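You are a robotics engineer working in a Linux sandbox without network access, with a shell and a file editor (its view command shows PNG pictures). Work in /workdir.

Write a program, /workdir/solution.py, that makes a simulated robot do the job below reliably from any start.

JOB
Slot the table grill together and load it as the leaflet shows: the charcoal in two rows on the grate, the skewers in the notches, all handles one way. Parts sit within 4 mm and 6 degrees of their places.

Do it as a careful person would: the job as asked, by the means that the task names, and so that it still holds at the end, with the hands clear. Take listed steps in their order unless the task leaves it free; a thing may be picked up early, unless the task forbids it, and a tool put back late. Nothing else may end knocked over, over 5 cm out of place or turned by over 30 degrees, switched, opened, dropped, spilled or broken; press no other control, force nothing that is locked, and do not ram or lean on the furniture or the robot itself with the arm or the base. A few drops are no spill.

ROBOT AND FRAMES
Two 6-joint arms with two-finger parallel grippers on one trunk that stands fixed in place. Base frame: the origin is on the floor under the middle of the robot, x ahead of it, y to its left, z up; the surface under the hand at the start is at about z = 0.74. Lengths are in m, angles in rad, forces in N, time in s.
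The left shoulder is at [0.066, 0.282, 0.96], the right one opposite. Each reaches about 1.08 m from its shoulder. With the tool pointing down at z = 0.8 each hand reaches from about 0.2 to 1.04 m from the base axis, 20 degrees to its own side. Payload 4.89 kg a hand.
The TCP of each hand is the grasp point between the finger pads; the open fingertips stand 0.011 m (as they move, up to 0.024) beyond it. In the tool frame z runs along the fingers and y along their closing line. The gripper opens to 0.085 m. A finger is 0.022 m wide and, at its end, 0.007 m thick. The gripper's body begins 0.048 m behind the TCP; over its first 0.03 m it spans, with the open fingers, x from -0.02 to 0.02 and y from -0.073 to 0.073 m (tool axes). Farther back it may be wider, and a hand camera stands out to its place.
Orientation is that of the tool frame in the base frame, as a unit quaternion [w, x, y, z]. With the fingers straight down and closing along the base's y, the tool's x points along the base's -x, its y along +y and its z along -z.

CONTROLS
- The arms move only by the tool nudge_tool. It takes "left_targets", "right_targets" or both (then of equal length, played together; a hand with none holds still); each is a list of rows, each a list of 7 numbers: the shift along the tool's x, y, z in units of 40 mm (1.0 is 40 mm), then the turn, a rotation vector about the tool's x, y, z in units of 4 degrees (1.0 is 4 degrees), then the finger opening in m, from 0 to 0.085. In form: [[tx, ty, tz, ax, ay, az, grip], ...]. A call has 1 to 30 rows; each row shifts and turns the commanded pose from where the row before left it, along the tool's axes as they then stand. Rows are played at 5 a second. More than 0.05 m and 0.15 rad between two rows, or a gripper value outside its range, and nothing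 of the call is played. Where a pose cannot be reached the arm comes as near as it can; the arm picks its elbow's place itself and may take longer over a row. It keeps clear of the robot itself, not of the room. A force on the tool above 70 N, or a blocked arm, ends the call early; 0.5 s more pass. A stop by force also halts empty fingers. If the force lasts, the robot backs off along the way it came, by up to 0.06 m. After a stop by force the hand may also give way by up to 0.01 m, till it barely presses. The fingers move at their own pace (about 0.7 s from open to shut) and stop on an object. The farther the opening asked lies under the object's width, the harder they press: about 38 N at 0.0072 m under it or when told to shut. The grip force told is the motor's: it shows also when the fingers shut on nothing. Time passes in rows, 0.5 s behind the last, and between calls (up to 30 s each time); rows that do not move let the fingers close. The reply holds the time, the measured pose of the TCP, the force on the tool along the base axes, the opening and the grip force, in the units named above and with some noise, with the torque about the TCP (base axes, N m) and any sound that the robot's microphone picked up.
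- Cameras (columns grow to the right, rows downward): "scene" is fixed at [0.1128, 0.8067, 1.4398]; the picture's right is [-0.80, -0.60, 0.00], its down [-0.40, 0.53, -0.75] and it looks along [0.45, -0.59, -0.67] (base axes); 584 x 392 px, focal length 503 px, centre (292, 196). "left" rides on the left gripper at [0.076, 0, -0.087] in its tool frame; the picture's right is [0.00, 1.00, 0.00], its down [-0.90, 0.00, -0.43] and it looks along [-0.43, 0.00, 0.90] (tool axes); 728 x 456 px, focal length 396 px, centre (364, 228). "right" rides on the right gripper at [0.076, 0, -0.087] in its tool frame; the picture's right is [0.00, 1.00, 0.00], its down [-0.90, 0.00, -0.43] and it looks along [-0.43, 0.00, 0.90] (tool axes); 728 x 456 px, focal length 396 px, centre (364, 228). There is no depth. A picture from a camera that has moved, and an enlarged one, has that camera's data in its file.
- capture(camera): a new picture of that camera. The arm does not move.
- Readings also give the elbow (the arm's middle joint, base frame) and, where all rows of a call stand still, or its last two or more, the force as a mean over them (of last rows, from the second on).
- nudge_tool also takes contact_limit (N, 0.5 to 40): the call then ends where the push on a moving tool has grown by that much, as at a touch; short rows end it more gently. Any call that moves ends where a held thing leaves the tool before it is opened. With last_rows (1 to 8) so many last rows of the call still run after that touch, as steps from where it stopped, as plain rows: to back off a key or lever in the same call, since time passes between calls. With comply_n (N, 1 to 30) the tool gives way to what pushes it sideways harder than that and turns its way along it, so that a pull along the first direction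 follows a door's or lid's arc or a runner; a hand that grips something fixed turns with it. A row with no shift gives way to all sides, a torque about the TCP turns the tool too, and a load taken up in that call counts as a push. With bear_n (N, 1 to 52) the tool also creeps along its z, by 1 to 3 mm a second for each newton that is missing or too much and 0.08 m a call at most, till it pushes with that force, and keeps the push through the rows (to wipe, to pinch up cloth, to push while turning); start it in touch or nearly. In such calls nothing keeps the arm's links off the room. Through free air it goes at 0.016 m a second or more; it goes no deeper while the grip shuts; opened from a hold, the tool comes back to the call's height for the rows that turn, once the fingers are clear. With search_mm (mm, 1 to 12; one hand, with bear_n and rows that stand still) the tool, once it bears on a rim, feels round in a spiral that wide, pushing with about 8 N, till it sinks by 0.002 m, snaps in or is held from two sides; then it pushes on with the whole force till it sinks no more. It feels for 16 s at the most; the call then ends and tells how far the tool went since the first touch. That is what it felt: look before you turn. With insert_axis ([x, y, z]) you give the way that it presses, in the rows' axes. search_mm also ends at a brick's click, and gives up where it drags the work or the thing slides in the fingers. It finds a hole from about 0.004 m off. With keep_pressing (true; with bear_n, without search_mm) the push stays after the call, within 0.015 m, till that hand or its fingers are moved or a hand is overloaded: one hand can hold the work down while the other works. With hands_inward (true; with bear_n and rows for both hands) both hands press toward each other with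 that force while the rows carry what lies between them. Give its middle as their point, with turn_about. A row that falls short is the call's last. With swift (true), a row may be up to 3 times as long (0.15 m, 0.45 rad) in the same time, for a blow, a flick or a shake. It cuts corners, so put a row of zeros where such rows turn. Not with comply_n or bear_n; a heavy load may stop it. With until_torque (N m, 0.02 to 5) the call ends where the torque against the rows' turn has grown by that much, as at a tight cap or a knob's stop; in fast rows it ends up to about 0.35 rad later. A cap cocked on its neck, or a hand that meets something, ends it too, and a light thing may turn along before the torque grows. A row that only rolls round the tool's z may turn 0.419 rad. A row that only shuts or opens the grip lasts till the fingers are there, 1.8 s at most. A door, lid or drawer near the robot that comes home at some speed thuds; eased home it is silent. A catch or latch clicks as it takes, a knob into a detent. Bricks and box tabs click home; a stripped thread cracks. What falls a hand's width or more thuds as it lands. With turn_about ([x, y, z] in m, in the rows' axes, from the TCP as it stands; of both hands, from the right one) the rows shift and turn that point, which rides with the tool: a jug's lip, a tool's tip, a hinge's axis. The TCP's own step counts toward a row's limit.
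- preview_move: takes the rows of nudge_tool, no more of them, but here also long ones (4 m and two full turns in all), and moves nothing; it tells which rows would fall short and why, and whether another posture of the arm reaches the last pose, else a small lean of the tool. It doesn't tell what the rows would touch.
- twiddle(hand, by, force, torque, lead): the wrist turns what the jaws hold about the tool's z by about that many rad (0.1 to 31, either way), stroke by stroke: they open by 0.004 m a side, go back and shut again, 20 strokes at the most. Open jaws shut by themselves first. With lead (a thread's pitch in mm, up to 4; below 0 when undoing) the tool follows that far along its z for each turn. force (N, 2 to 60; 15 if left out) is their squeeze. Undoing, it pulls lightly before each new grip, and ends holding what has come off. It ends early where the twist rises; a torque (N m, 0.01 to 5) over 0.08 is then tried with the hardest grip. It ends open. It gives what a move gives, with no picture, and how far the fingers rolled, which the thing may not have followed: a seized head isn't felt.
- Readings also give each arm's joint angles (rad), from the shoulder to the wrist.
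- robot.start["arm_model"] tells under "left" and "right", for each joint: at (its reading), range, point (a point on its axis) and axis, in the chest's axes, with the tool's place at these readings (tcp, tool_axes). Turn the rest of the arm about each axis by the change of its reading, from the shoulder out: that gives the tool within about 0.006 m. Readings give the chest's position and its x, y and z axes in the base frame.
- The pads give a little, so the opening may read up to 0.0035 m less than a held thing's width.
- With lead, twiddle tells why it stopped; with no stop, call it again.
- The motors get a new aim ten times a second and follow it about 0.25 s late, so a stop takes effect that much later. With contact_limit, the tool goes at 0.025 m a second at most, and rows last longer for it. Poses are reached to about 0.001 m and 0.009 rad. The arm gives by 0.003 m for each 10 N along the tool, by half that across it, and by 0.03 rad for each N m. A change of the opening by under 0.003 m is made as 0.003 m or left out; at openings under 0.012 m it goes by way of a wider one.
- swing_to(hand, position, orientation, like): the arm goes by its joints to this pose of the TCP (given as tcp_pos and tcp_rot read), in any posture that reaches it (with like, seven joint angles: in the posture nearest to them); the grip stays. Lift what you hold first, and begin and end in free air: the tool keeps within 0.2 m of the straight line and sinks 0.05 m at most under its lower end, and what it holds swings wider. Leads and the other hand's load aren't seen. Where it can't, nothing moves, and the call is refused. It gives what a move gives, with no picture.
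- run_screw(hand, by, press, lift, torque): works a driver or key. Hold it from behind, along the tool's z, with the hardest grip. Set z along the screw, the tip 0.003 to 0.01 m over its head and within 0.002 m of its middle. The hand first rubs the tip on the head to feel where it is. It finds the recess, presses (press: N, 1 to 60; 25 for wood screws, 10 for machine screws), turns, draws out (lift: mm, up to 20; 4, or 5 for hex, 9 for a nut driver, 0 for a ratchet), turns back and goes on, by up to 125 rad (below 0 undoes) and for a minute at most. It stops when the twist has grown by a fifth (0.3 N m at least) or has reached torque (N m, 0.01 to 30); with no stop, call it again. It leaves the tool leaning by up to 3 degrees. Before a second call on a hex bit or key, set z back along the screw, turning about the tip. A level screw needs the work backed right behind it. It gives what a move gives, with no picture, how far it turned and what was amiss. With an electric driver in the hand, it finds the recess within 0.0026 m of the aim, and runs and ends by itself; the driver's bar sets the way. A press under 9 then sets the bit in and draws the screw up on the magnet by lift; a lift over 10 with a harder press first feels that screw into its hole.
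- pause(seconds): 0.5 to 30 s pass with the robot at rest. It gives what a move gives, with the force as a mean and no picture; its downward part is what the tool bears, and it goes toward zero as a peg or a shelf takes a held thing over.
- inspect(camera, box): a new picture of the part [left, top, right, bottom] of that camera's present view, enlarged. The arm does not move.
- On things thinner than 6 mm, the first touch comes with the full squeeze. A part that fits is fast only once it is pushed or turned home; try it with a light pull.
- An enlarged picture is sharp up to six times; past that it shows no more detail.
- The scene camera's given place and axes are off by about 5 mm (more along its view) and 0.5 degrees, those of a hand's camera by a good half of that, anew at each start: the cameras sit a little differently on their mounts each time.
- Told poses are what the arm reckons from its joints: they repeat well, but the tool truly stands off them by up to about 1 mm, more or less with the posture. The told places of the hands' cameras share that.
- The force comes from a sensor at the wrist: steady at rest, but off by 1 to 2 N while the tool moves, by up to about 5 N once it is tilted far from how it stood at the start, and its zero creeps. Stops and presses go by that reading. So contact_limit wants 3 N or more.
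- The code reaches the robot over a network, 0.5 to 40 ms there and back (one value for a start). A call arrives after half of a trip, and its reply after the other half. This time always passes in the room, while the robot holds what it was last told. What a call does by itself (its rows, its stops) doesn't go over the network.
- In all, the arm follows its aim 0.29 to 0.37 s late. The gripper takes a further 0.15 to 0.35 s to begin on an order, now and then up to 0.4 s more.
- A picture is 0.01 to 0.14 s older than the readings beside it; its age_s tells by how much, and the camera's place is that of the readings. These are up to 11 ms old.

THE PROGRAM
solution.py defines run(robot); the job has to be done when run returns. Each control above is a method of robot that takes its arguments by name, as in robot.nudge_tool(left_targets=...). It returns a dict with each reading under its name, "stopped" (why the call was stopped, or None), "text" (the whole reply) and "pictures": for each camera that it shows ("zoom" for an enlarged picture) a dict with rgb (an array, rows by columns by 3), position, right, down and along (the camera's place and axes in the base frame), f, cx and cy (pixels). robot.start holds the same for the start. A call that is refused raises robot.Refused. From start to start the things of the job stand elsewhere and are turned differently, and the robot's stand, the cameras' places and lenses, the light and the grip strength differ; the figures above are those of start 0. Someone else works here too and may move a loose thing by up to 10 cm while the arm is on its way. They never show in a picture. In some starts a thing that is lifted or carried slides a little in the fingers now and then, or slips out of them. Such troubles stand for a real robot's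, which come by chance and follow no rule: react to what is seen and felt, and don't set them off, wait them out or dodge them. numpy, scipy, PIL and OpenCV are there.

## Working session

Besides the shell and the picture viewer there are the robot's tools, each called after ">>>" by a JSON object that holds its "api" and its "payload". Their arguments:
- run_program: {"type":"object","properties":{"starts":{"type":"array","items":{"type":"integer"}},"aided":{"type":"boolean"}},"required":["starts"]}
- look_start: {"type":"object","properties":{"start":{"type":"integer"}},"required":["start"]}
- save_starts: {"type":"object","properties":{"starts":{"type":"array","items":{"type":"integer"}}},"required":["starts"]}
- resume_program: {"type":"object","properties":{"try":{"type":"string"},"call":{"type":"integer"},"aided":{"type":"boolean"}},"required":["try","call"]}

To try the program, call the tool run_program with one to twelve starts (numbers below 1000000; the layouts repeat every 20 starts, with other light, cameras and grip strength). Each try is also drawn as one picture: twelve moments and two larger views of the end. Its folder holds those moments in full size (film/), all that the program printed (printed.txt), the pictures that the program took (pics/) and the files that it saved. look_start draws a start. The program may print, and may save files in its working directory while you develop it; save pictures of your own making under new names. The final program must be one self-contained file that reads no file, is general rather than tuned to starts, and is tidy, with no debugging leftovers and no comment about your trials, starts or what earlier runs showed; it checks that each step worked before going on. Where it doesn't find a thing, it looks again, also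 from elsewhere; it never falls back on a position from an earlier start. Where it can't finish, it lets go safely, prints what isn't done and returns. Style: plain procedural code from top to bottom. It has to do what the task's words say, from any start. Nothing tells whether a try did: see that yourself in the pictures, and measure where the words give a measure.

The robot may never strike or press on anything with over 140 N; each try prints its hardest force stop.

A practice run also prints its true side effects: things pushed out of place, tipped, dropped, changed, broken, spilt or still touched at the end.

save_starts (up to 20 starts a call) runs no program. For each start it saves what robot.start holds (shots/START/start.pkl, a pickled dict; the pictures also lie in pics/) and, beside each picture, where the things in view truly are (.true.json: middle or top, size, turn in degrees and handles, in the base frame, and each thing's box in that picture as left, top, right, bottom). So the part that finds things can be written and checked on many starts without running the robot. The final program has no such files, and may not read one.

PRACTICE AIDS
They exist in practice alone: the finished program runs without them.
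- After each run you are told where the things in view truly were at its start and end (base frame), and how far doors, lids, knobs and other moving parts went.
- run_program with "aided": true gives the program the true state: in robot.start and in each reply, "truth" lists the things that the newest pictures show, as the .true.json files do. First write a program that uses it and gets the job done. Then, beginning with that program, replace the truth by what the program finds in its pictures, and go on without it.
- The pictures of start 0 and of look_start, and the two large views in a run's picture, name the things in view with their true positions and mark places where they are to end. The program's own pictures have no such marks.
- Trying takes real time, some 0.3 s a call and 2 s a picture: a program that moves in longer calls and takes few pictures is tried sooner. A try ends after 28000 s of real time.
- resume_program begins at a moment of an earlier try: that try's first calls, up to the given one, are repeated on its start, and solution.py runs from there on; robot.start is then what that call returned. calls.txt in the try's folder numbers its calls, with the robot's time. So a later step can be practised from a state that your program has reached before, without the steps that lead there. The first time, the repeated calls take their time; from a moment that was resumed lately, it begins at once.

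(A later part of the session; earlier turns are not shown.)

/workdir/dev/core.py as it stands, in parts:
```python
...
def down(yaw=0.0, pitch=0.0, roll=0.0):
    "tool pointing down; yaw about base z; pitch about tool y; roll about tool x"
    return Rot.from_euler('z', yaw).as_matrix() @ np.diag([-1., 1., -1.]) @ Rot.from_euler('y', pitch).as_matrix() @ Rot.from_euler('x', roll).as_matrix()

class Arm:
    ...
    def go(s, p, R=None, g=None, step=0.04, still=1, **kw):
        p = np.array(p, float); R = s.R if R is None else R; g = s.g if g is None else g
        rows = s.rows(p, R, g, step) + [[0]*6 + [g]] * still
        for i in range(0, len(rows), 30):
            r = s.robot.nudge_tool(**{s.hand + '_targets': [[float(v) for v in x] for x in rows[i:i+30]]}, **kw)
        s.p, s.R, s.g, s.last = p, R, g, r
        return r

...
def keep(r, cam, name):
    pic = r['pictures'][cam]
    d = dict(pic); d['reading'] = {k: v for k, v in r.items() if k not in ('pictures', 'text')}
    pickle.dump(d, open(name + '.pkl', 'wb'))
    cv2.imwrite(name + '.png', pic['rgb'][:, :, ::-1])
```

View /workdir/tmp/a.png

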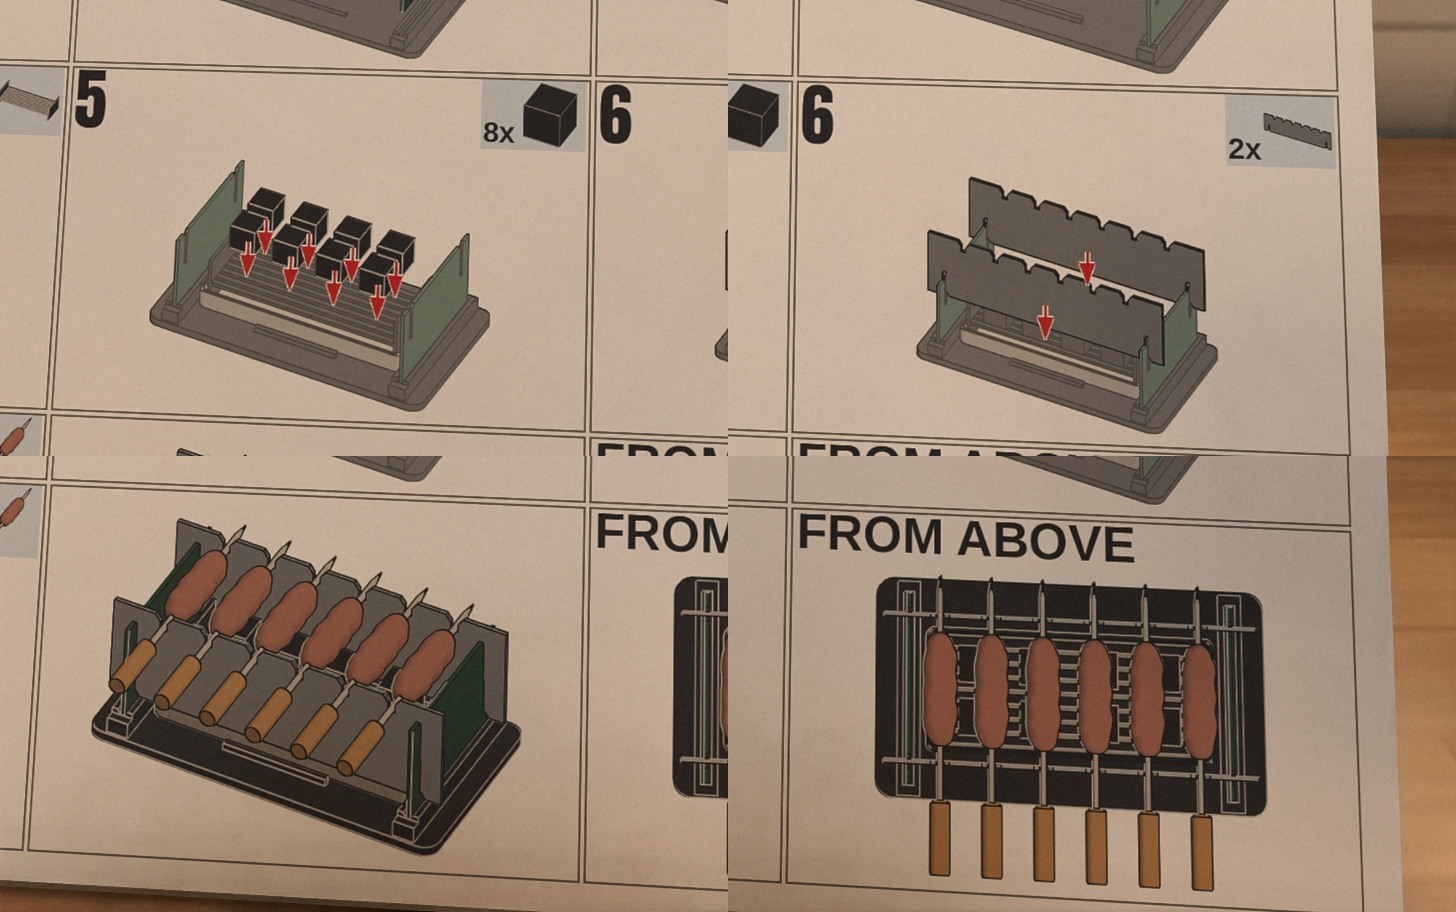

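View /workdir/tmp/b.png

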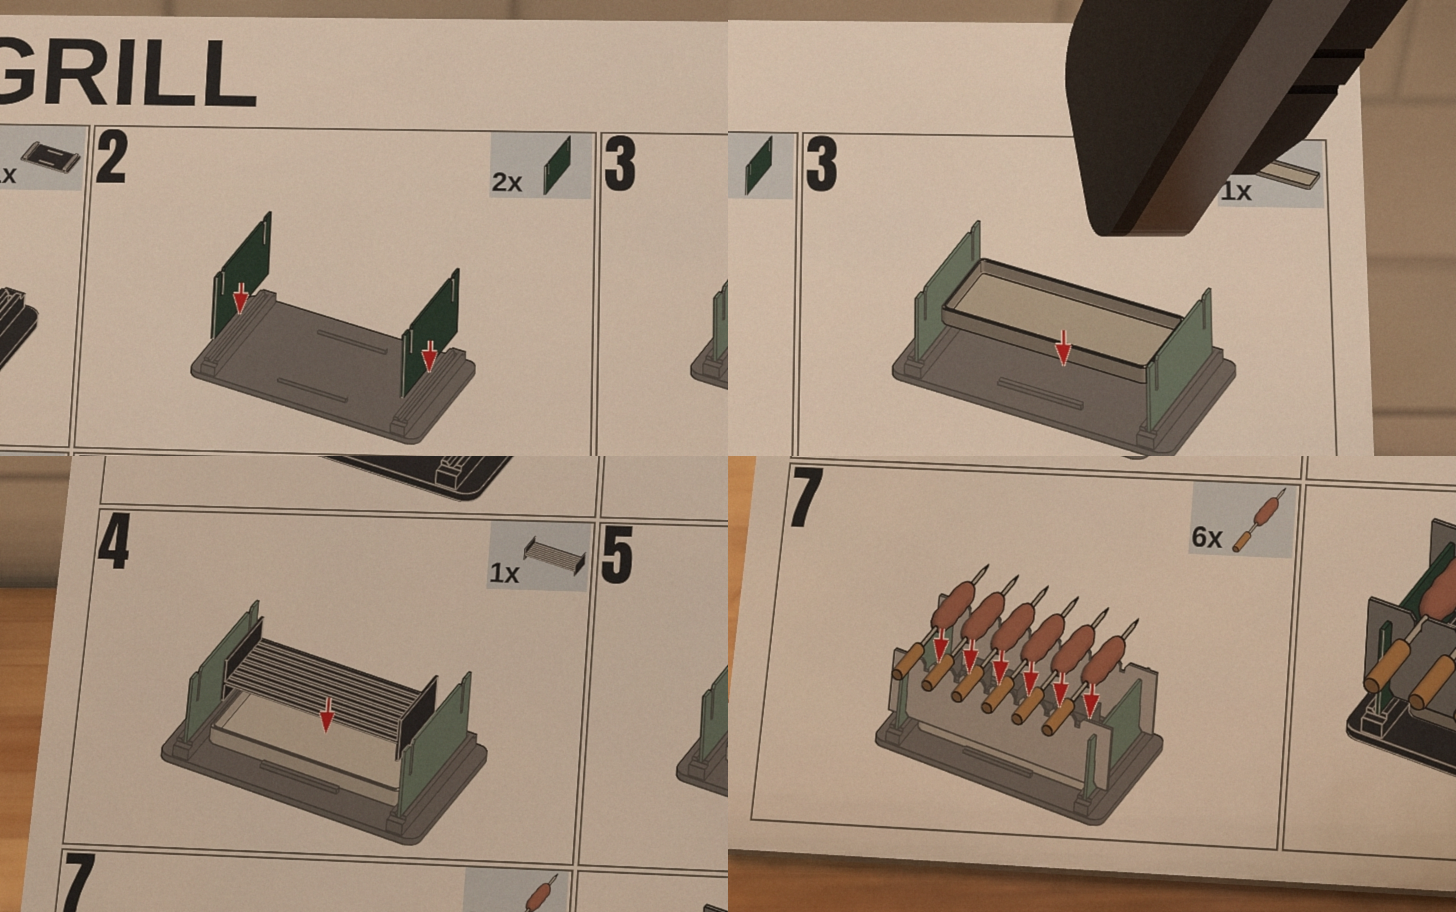

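```bash
cd /workdir; cat >> dev/core.py <<'EOF'

CAM_OFF = np.array([0.076, 0, -0.087]); CAM_TILT = np.arctan2(0.43, 0.903)
def view_pose(target, dist, yaw=0.0, lean=0.0):
    "camera looks at target from dist; lean 0 = straight down, + = looking toward heading yaw"
    R = down(yaw, CAM_TILT - lean)
    along = R @ np.array([-np.sin(CAM_TILT), 0, np.cos(CAM_TILT)])
    c = np.array(target) - dist * along
    return c - R @ CAM_OFF, R
def project(pic, P):
    d = np.atleast_2d(P) - pic['position']
    z = d @ pic['along']
    return np.stack([pic['cx'] + pic['f'] * (d @ pic['right']) / z, pic['cy'] + pic['f'] * (d @ pic['down']) / z], -1)
def zoom_at(robot, hand, pic, P, mag, name):
    u, v = project(pic, P)[0]
    w, h = 728 / mag / 2, 456 / mag / 2
    u = min(max(u, w), 728 - w); v = min(max(v, h), 456 - h)
    r = robot.inspect(camera=hand, box=[int(u - w), int(v - h), int(u + w), int(v + h)])
    keep(r, 'zoom', name)
def snap(robot, hand, name):
    r = robot.capture(camera=hand); keep(r, hand, name); return r['pictures'][hand]
EOF
cat > dev/e2.py <<'EOF'
def run(robot):
    L = Arm(robot, 'left'); Rr = Arm(robot, 'right')
    Rr.go([0.6, -0.45, 1.05], down())
    r = L.go([0.68, -0.02, 1.03], down(0, np.radians(-42)), still=2)
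    pic = snap(robot, 'left', 'leaf')
    def z(u, v, name, mag=4.5):
        w, h = 728 / mag / 2, 456 / mag / 2
        u = min(max(u, w), 728 - w); v = min(max(v, h), 456 - h)
        keep(robot.inspect(camera='left', box=[int(u - w), int(v - h), int(u + w), int(v + h)]), 'zoom', name)
    z(728-341, 456-295, 'p5', 6); z(728-497, 456-402, 'above', 4.6); z(728-337, 456-392, 'done', 4.5); z(728-497, 456-302, 'p6', 6);  z(728-192, 456-292, 'p4', 6)
    # parts
    B = np.array([0.61, -0.017, 0.75])
    L.go(*view_pose(B, 0.3), still=2); pic = snap(robot, 'left', 'base_top')
    for s, n in ((1, 'l'), (-1, 'r')):
        L.go(*view_pose(B + [0, s * 0.113, 0.01], 0.2), still=2); pic = snap(robot, 'left', 'base_top_' + n)
        zoom_at(robot, 'left', pic, B + [-0.06, s * 0.113, 0.016], 4, 'base_top_%s_a' % n)
        zoom_at(robot, 'left', pic, B + [0.06, s * 0.113, 0.016], 4, 'base_top_%s_b' % n)
    L.go(*view_pose(B + [-0.06, 0.113, 0.01], 0.28, 0, np.radians(55)), still=2); pic = snap(robot, 'left', 'base_obl')
    zoom_at(robot, 'left', pic, B + [-0.06, 0.113, 0.01], 5, 'base_obl_a')
    zoom_at(robot, 'left', pic, B + [-0.04, 0.0, 0.0], 4, 'base_obl_b')
    L.go([0.5, 0.2, 1.0])
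    L.go(*view_pose([0.614, 0.285, 0.80], 0.33, 0, np.radians(60)), still=2); pic = snap(robot, 'left', 'plates_front')
    zoom_at(robot, 'left', pic, [0.614, 0.285, 0.80], 3.5, 'plates_front_a')
    zoom_at(robot, 'left', pic, [0.682, 0.285 + 0.095, 0.79], 5, 'plates_front_b')
    zoom_at(robot, 'left', pic, [0.682, 0.285 - 0.095, 0.79], 5, 'plates_front_c')
    L.go(*view_pose([0.66, 0.285, 0.80], 0.25), still=2); pic = snap(robot, 'left', 'plates_top')
    zoom_at(robot, 'left', pic, [0.66, 0.285, 0.80], 2.2, 'plates_top_a')
    L.go(*view_pose([0.5, 0.285, 0.76], 0.27), still=2); pic = snap(robot, 'left', 'pan_top')
    zoom_at(robot, 'left', pic, [0.444, 0.285 + 0.07, 0.77], 4, 'grate_top_a')
    zoom_at(robot, 'left', pic, [0.547, 0.285 + 0.07, 0.76], 4, 'pan_top_a')
    L.go(*view_pose([0.444, 0.285, 0.77], 0.25, 0, np.radians(55)), still=2); pic = snap(robot, 'left', 'grate_obl')
    zoom_at(robot, 'left', pic, [0.444, 0.285 + 0.08, 0.77], 3.5, 'grate_obl_a')
    L.go([0.5, 0.3, 1.0], down())
    L.go(*view_pose([0.66, 0.285, 0.79], 0.33, np.radians(-80), np.radians(50)), still=2); pic = snap(robot, 'left', 'rack_side')
    zoom_at(robot, 'left', pic, [0.66, 0.285, 0.78], 3, 'rack_side_a')
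    zoom_at(robot, 'left', pic, [0.45, 0.36, 0.77], 3, 'rack_side_b')
    Rr.go(*view_pose([0.58, -0.3, 0.76], 0.3), still=2); pic = snap(robot, 'right', 'sk_top')
    zoom_at(robot, 'right', pic, [0.562, -0.219, 0.76], 1.6, 'sk_top_a')
    zoom_at(robot, 'right', pic, [0.676, -0.314, 0.756], 2.5, 'sk_top_b')
    Rr.go(*view_pose([0.56, -0.3, 0.76], 0.3, 0, np.radians(55)), still=2); pic = snap(robot, 'right', 'sk_obl')
    zoom_at(robot, 'right', pic, [0.53, -0.25, 0.76], 4, 'sk_obl_a')
    Rr.go(*view_pose([0.56, -0.3, 0.76], 0.3, np.radians(90), np.radians(55)), still=2); pic = snap(robot, 'right', 'sk_side')
    zoom_at(robot, 'right', pic, [0.56, -0.39, 0.76], 2, 'sk_side_a')
EOF
cat dev/core.py dev/e2.py > solution.py
```

```text
(no output)
```

>>> {"api": "run_program", "payload": {"starts": [9]}}

```text
start 9: the program ran to its end; ended at 40 s after 53 calls; force stops 0; side effects: none; picture: runs/004_start9/film.png
truly, at the start (base frame, m): grill base middle [0.61, -0.017, 0.753], turned -92.0 degrees; green end plate middle [0.648, 0.285, 0.794], turned -90.0 degrees; notched side plate middle [0.716, 0.285, 0.789], turned -90.0 degrees; green end plate middle [0.614, 0.285, 0.794], turned -90.0 degrees; notched side plate middle [0.682, 0.285, 0.789], turned -90.0 degrees; ash pan middle [0.547, 0.285, 0.758], turned -90.0 degrees; fire grate middle [0.444, 0.285, 0.771], turned -90.0 degrees; charcoal cube middle [0.376, -0.129, 0.752], turned -161.0 degrees; charcoal cube middle [0.424, 0.008, 0.756], turned -88.0 degrees; charcoal cube middle [0.424, -0.048, 0.756], turned -92.0 degrees; charcoal cube middle [0.373, -0.035, 0.752], turned -70.0 degrees; charcoal cube middle [0.736, 0.001, 0.752], turned 38.0 degrees; charcoal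 cube middle [0.474, 0.008, 0.756], turned -93.0 degrees; charcoal cube middle [0.474, -0.048, 0.756], turned -86.0 degrees; charcoal cube middle [0.388, -0.182, 0.752], turned 180.0 degrees; beef skewer middle [0.562, -0.219, 0.76], turned -89.0 degrees
truly, at the end (base frame, m): grill base middle [0.61, -0.017, 0.753], turned -92.0 degrees; green end plate middle [0.648, 0.285, 0.794], turned -90.0 degrees; notched side plate middle [0.716, 0.285, 0.789], turned -90.0 degrees; green end plate middle [0.614, 0.285, 0.794], turned -90.0 degrees; notched side plate middle [0.682, 0.285, 0.789], turned -90.0 degrees; ash pan middle [0.547, 0.285, 0.758], turned -90.0 degrees; fire grate middle [0.444, 0.285, 0.771], turned -90.0 degrees; charcoal cube middle [0.376, -0.129, 0.752], turned -161.0 degrees; charcoal cube middle [0.424, 0.008, 0.756], turned -88.0 degrees; charcoal cube middle [0.424, -0.048, 0.756], turned -92.0 degrees; charcoal cube middle [0.373, -0.035, 0.752], turned -70.0 degrees; charcoal cube middle [0.736, 0.001, 0.752], turned 38.0 degrees; charcoal cube middle [0.474, 0.008, 0.756], turned -93.0 degrees; charcoal cube middle [0.474, -0.048, 0.756], turned -86.0 degrees; charcoal cube middle [0.388, -0.182, 0.752], turned 180.0 degrees; beef skewer middle [0.562, -0.219, 0.76], turned -89.0 degrees
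```

```bash
cd /workdir; cat > dev/mont.py <<'EOF'
import sys
from PIL import Image
# usage: mont.py out cols dir name name ... (name:r rotates by 180)
out, cols, d = sys.argv[1], int(sys.argv[2]), sys.argv[3]
ims=[]
for n in sys.argv[4:]:
    rot = n.endswith(':r'); n = n[:-2] if rot else n
    im = Image.open(f'{d}/{n}.png').convert('RGB')
    ims.append(im.rotate(180) if rot else im)
w=max(i.size[0] for i in ims); h=max(i.size[1] for i in ims)
W=Image.new('RGB',(w*cols,h*((len(ims)+cols-1)//cols)))
for k,i in enumerate(ims): W.paste(i,((k%cols)*w,(k//cols)*h))
W.save(out)
EOF
python3 dev/mont.py tmp/a.png 2 runs/004_start9 base_top base_top_l base_top_l_a base_top_l_b base_obl_a:r base_obl_b:r
python3 dev/mont.py tmp/b.png 2 runs/004_start9 plates_front:r plates_front_a:r plates_front_b:r plates_top_a rack_side_a:r rack_side_b:r
```

```text
(no output)
```

View /workdir/tmp/a.png

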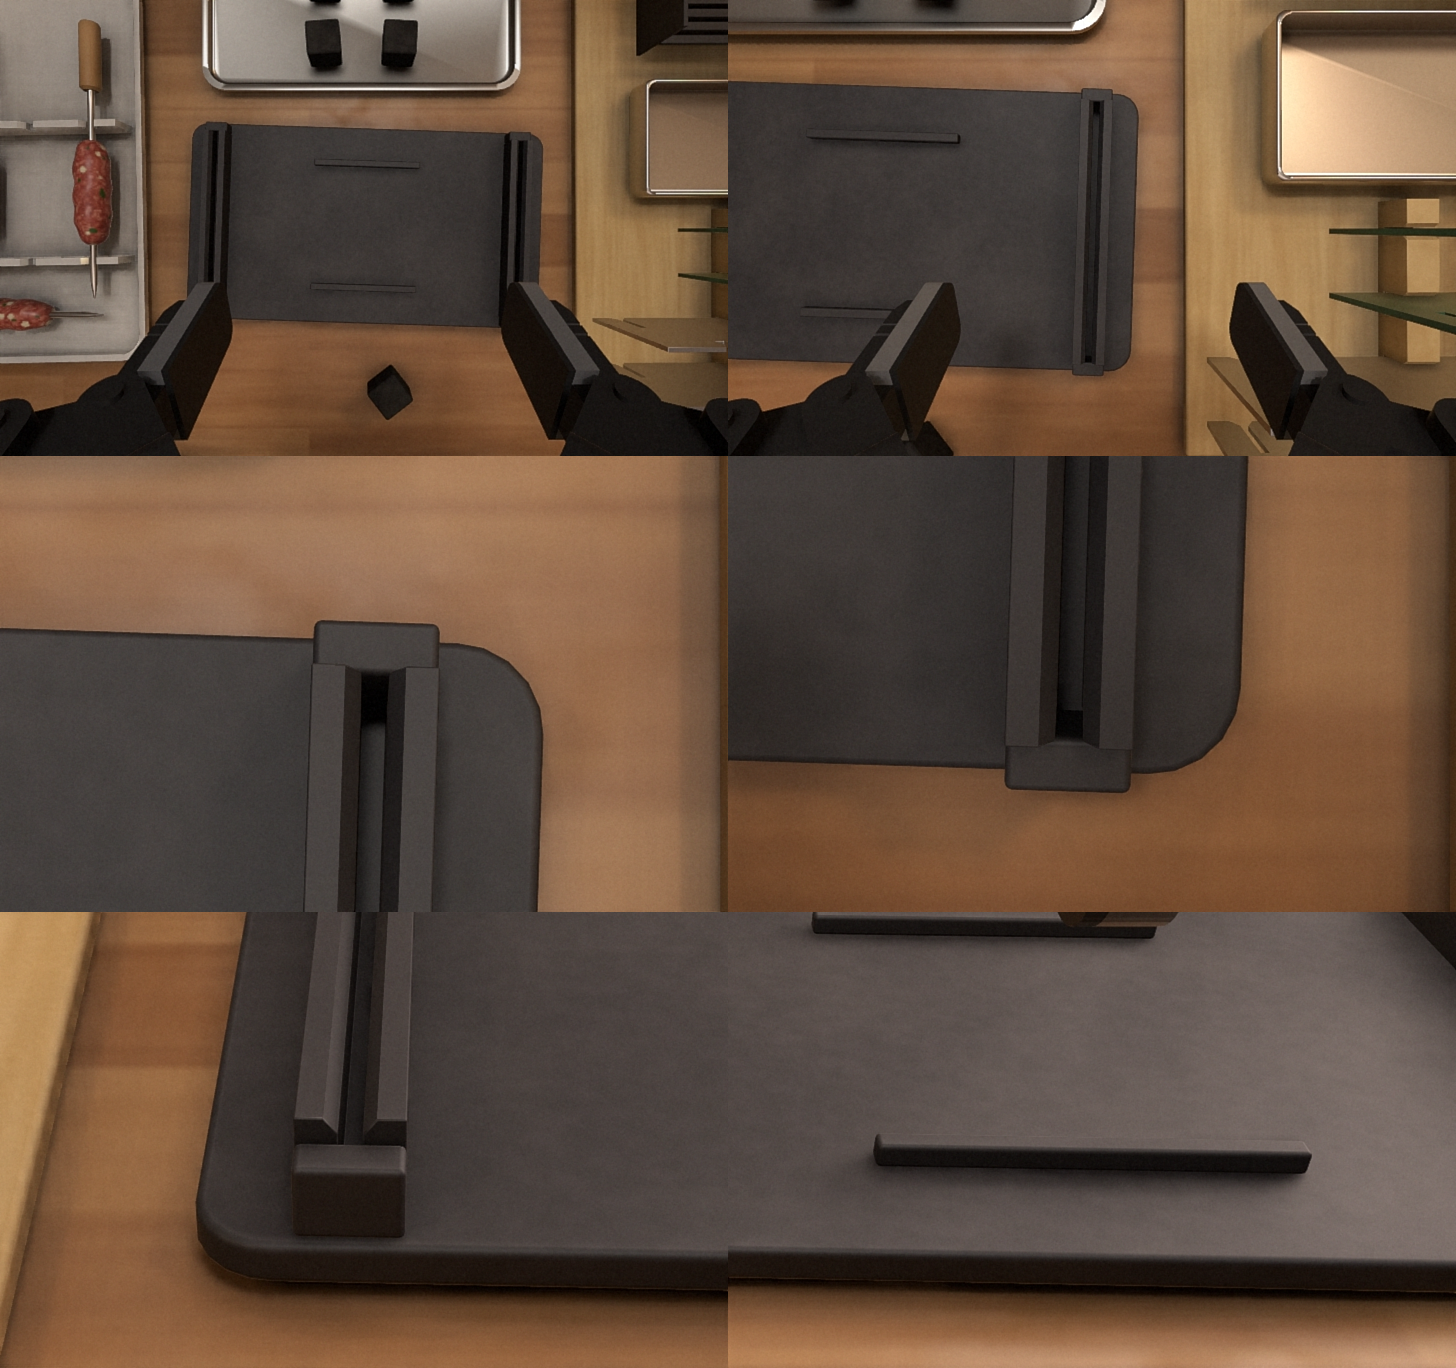

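View /workdir/tmp/b.png

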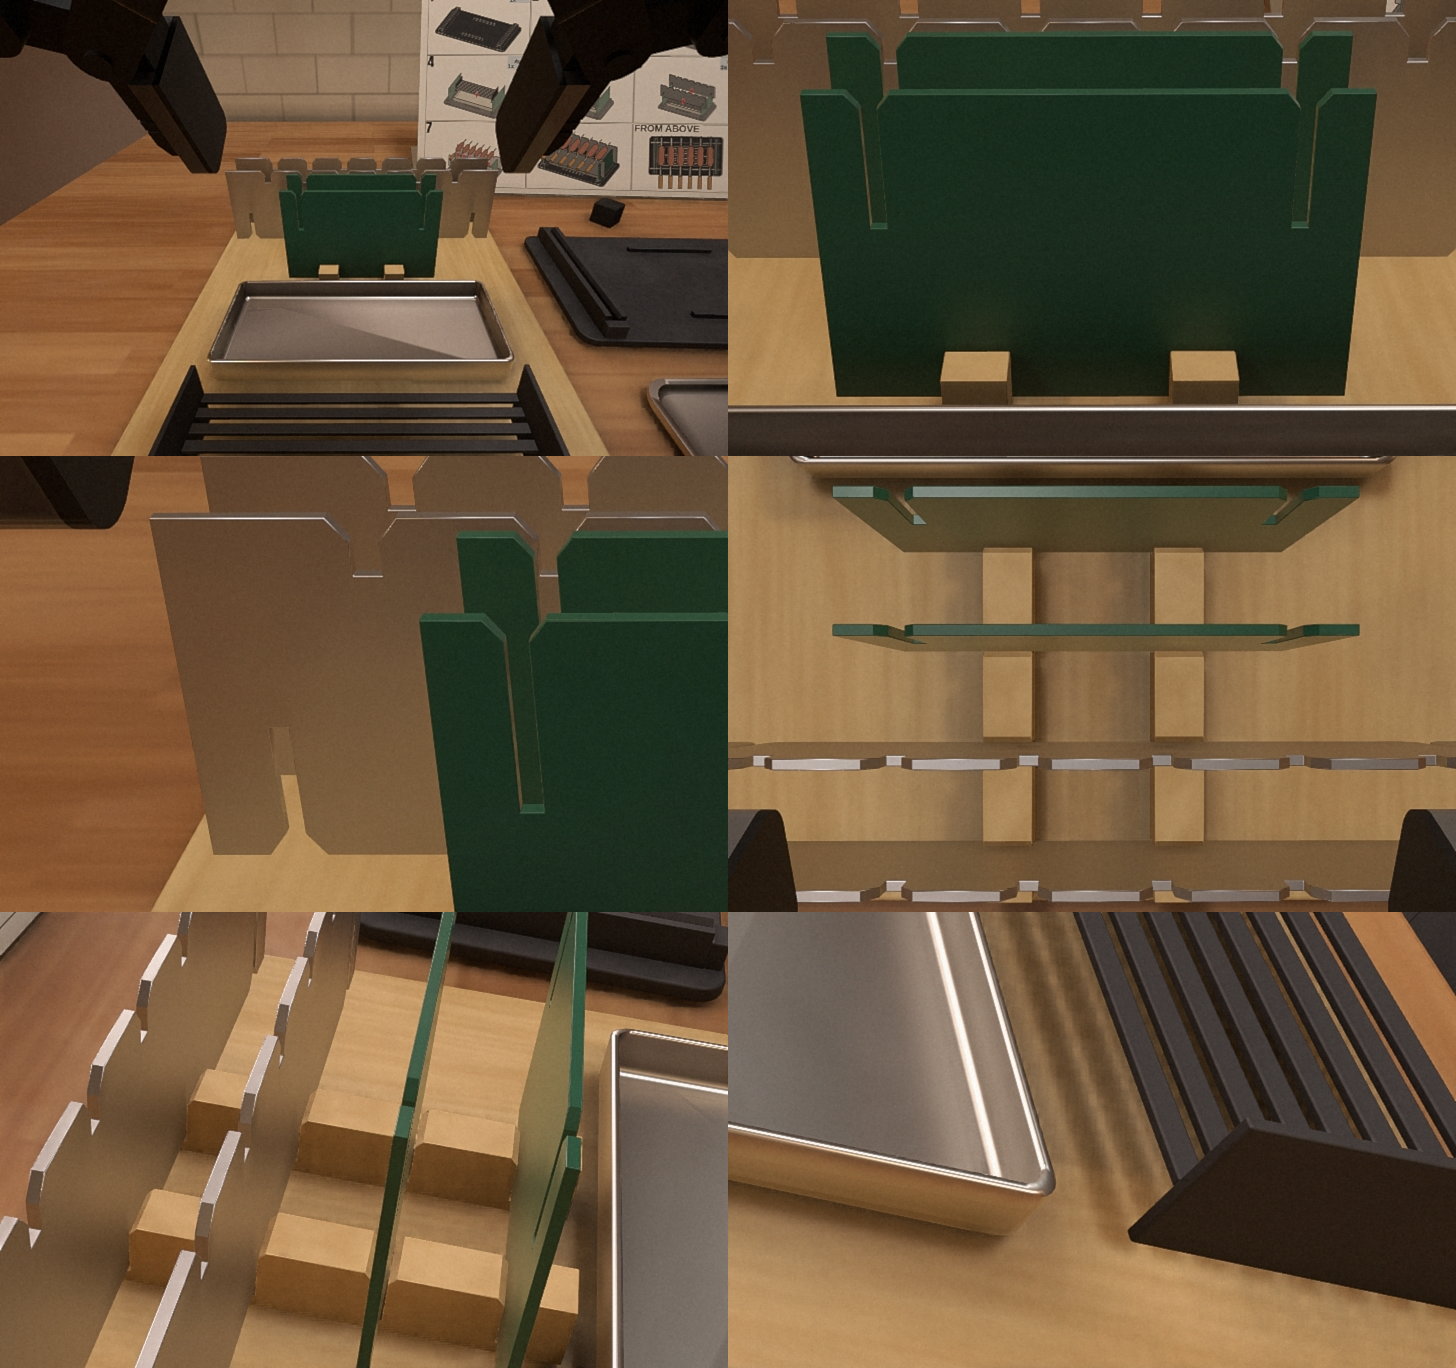

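```bash
cd /workdir; python3 dev/mont.py tmp/a.png 2 runs/004_start9 pan_top grate_top_a pan_top_a grate_obl_a:r sk_top_a sk_top_b sk_obl_a:r sk_side_a:r
python3 dev/mont.py tmp/b.png 2 runs/004_start9 p5:r above:r done:r p4:r
```

```text
(no output)
```

View /workdir/tmp/a.png

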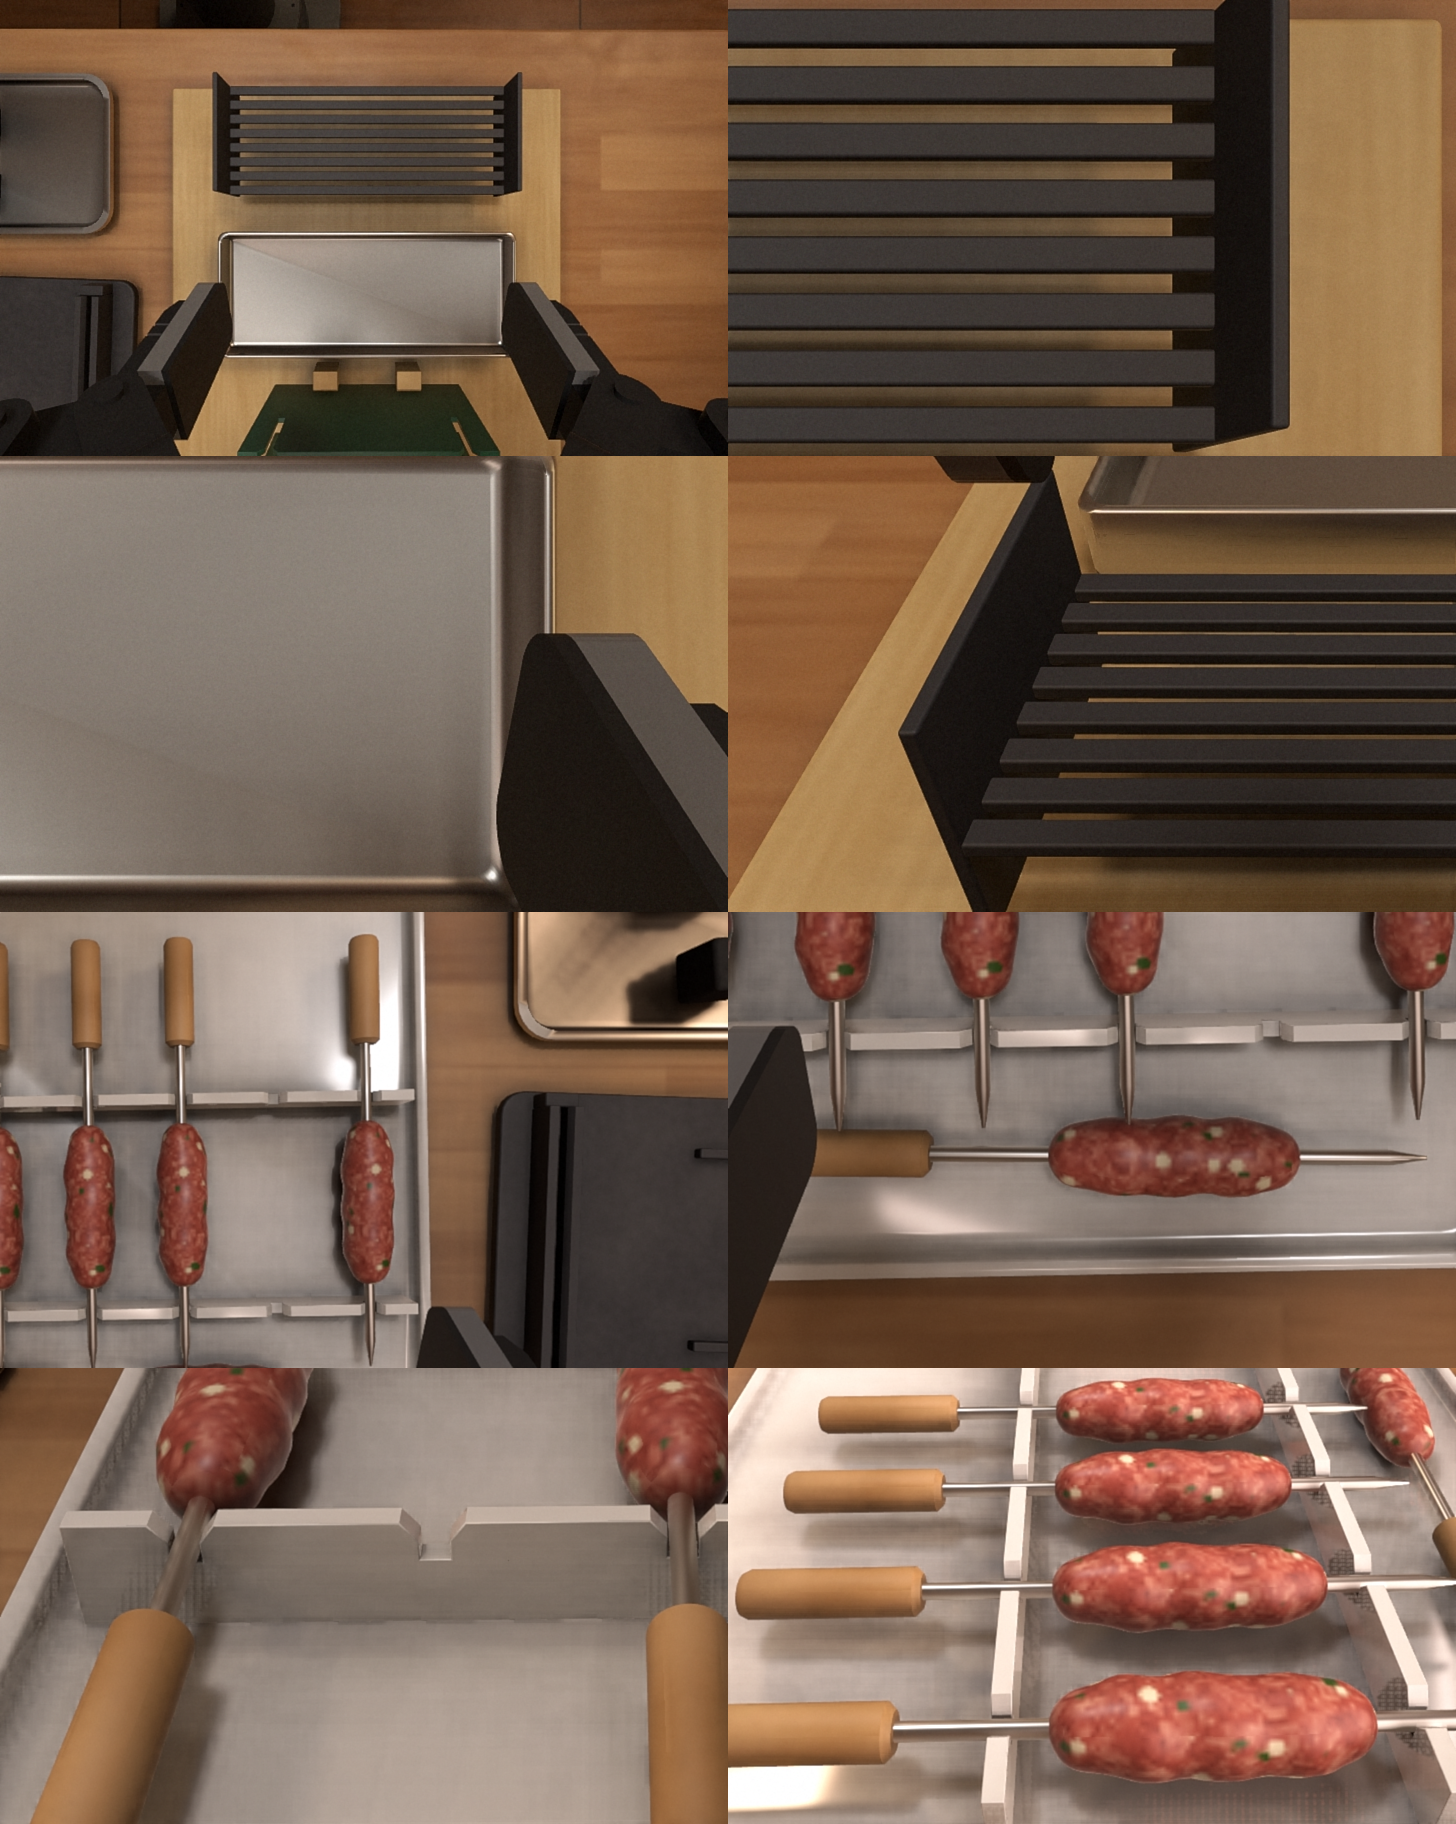

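View /workdir/tmp/b.png

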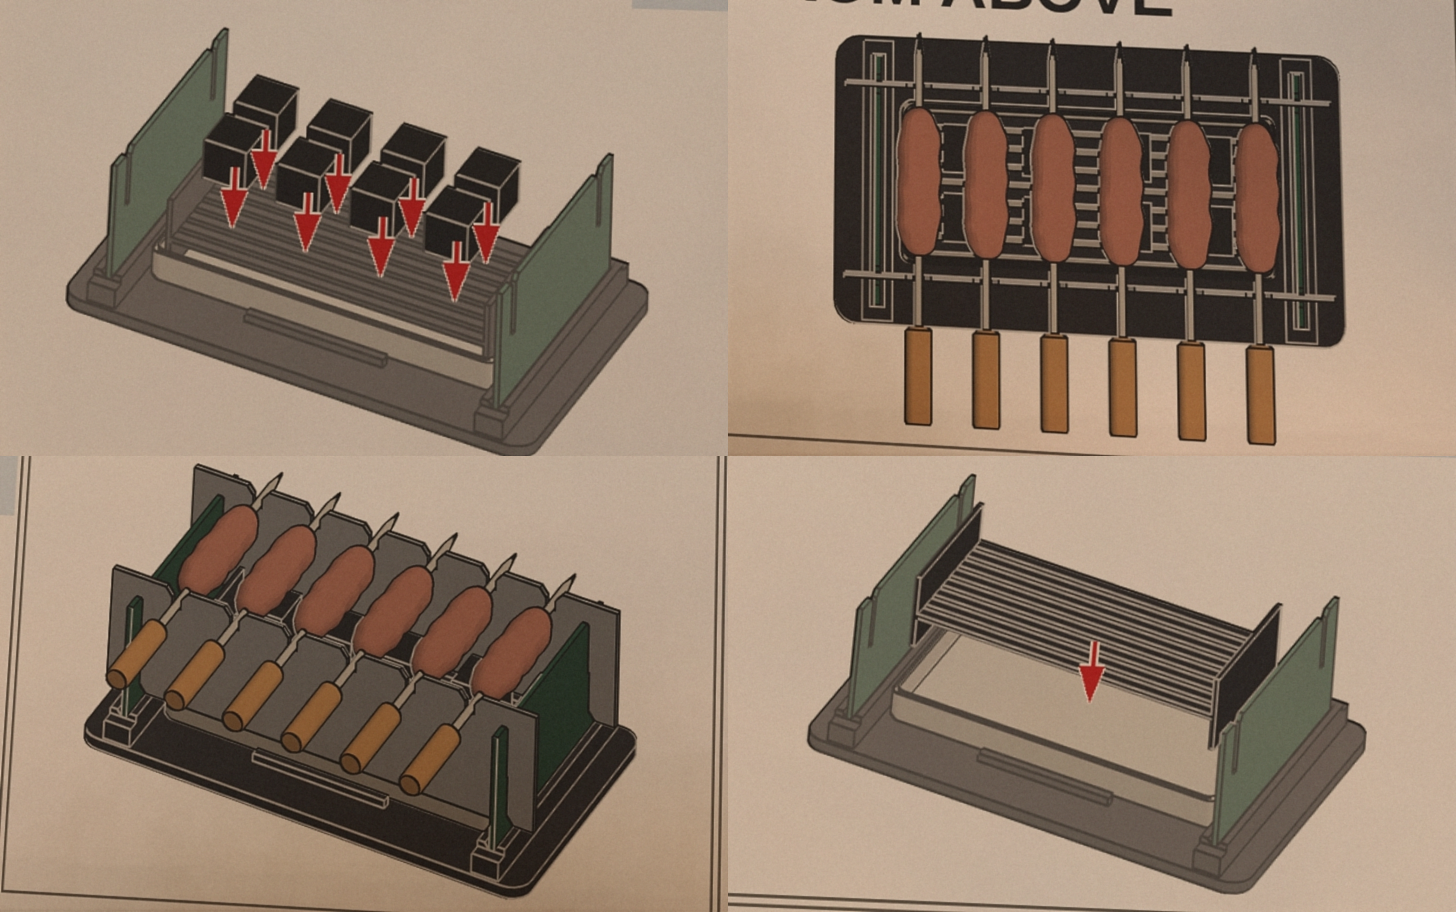

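```bash
cd /workdir; cat > dev/meas.py <<'EOF'
import numpy as np, cv2, pickle
def load(p): return pickle.load(open(p if p.endswith('.pkl') else p+'.pkl','rb'))
def project(pic, P):
    d = P - pic['position']; z = d @ pic['along']
    return np.stack([pic['cx'] + pic['f'] * (d @ pic['right']) / z, pic['cy'] + pic['f'] * (d @ pic['down']) / z], -1)
def grid(im, ur, vr, s, step=5, gamma=1.0):
    im = (255*(im/255.)**gamma).astype(np.uint8).copy()
    o = im.copy()
    for u in range(int(np.ceil(ur[0]/step))*step, int(ur[1])+1, step):
        x=int(round((u-ur[0])*s)); cv2.line(o,(x,0),(x,im.shape[0]),(0,255,255) if u%(2*step)==0 else (0,120,255),1)
        if u%(2*step)==0: cv2.putText(im,str(u),(x+2,12),0,0.4,(0,255,0),1)
    for v in range(int(np.ceil(vr[0]/step))*step, int(vr[1])+1, step):
        y=int(round((vr[1]-v)*s)); cv2.line(o,(0,y),(im.shape[1],y),(0,255,255) if v%(2*step)==0 else (0,120,255),1)
        if v%(2*step)==0: cv2.putText(im,str(v),(2,y-2),0,0.4,(0,255,0),1)
    return cv2.addWeighted(im,0.8,o,0.2,0)
def ortho(pic, O, U, V, ur, vr, s):
    u = ur[0] + np.arange(int((ur[1]-ur[0])*s))/s; v = vr[1] - np.arange(int((vr[1]-vr[0])*s))/s
    P = np.array(O) + u[None,:,None]*1e-3*np.array(U) + v[:,None,None]*1e-3*np.array(V)
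    uv = (project(pic,P)-0.5).astype(np.float32)
    return cv2.remap(pic['rgb'], uv[...,0], uv[...,1], cv2.INTER_CUBIC)
def save(n, im): cv2.imwrite(n, im[:,:,::-1])
EOF
cat > tmp/t.py <<'EOF'
import sys; sys.path.insert(0,'dev')
from meas import *
p=load('runs/004_start9/above'); im=p['rgb'][::-1,::-1].copy()
g=cv2.cvtColor(im,cv2.COLOR_RGB2GRAY).astype(float)
# outer edges of the base by scanning
def scan(pts,d):
    out=[]
    for x,y in pts:
        t=np.arange(0,60,0.1); v=cv2.remap(g.astype(np.float32),(x+t*d[0]).astype(np.float32)[None],(y+t*d[1]).astype(np.float32)[None],cv2.INTER_LINEAR)[0]
        th=(v[:30].mean()+35)/2; i=np.argmax(v<th); out.append((x+t[i]*d[0],y+t[i]*d[1]))
    out=np.array(out,np.float32); l=cv2.fitLine(out,cv2.DIST_HUBER,0,0.01,0.01).ravel(); return np.cross([l[2],l[3],1],[l[2]+l[0],l[3]+l[1],1])
Lf=scan([(90,y) for y in range(70,290,5)],(1,0)); Rt=scan([(640,y) for y in range(90,310,5)],(-1,0))
xs=[x for c in (225,292,358,425,492) for x in range(c-14,c+15,4)]
Tp=scan([(x,22+0.04*(x-100)) for x in xs],(0,1)); Bt=scan([(x,345+0.045*(x-100)) for x in xs],(0,-1))
C=[np.cross(a,b) for a,b in ((Lf,Tp),(Rt,Tp),(Rt,Bt),(Lf,Bt))]; C=np.array([c[:2]/c[2] for c in C],np.float32); print(C)
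s=6; ur=(-140,140); vr=(-130,85)
D=np.array([[(-135.3-ur[0])*s,(vr[1]-75.3)*s],[(135.3-ur[0])*s,(vr[1]-75.3)*s],[(135.3-ur[0])*s,(vr[1]+75.3)*s],[(-135.3-ur[0])*s,(vr[1]+75.3)*s]],np.float32)
w=cv2.warpPerspective(im,cv2.getPerspectiveTransform(C,D),((ur[1]-ur[0])*s,(vr[1]-vr[0])*s),flags=cv2.INTER_CUBIC)
np.save('tmp/above.npy',w)
save('tmp/a.png',grid(w,ur,vr,s,gamma=0.7))
EOF
python3 tmp/t.py
```

```text
[[106.94381   33.332138]
 [609.7848    55.866665]
 [617.32825  347.94794 ]
 [104.58971  320.35303 ]]
```

View /workdir/tmp/a.png

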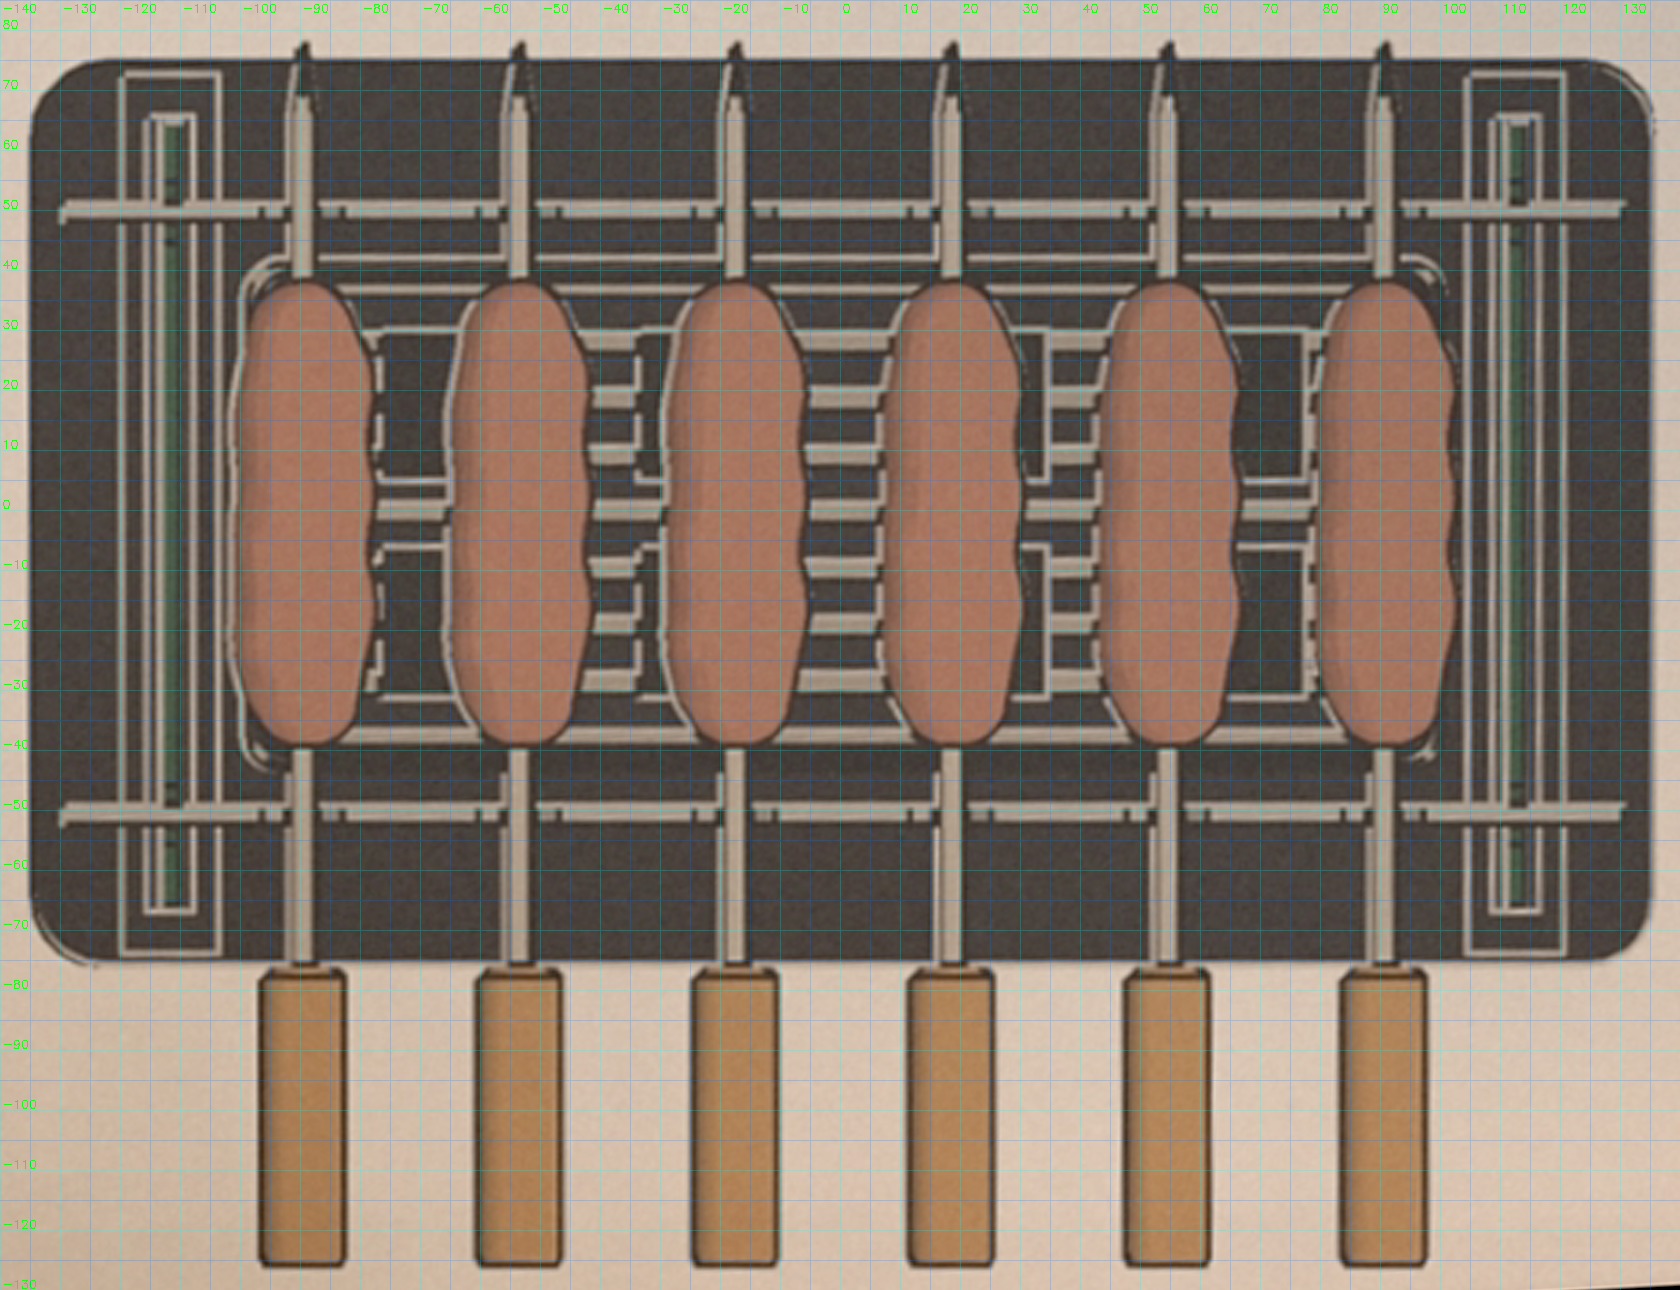

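```bash
cd /workdir; cat > dev/e3.py <<'EOF'
def run(robot):
    T = [t for t in robot.start['truth'] if t['name'] == 'grill base'][0]
    B = np.array(T['centre']); B[2] = 0.748
    for hand, other, s in (('left', 'right', 1), ('right', 'left', -1)):
        A = ARMS.setdefault(hand, Arm(robot, hand)); O = ARMS.setdefault(other, Arm(robot, other))
        O.go([0.55, B[1] - s * 0.5, 1.05], down())
        views = [(0.45, 0, 0), (0.26, 0, 0), (0.30, 0, 35), (0.33, -s * 80, 0), (0.33, -s * 80, 40), (0.33, 0, 25), (0.33, s * 80, 0), (0.33, s * 80, 25)]
        for i, (d, yaw, lean) in enumerate(views):
            p, R = view_pose(B, d, np.radians(yaw), np.radians(lean))
            p = p + 0.13 * d * (R @ np.array([-0.9, 0, -0.43]))
            r = A.go(p, R, still=3)
            pic = snap(robot, hand, '%s_%d' % (hand, i))
            print(hand, i, r['stopped'], np.round(np.array(r[hand + '_tcp_pos']) - p, 4), r[hand + '_joint angles'])
            if i == 2:
                for k, u in enumerate((100, 430)):
                    keep(robot.inspect(camera=hand, box=[u, 270, u + 200, 395]), 'zoom', '%s_f%d' % (hand, k))
        A.go([0.5, B[1] + s * 0.25, 1.05], down())
        if hand == 'left':
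            for g in (0.05, 0.025, 0.0):
                A.go(A.p, g=g, still=5); snap(robot, hand, 'left_g%d' % (g * 1000))
            A.go(A.p, g=0.085, still=4)
    # side views of the left gripper
    L, Rr = ARMS['left'], ARMS['right']
    Rr.go([0.55, -0.35, 1.0], down())
    Rr.go(*view_pose([0.55, 0.15, 0.99], 0.35, np.radians(90), np.radians(88)), still=2)
    for yaw, g in ((0, 0.025), (90, 0.085), (90, 0.025), (90, 0.0)):
        L.go([0.55, 0.15, 0.95], down(np.radians(-yaw)), g, still=5)
        pic = snap(robot, 'right', 'grip_%d_%d' % (yaw, g * 1000))
        zoom_at(robot, 'right', pic, [0.55, 0.15, 1.0], 2, 'gripz_%d_%d' % (yaw, g * 1000))
ARMS = {}
EOF
cat dev/core.py dev/e3.py > solution.py
```

```text
(no output)
```

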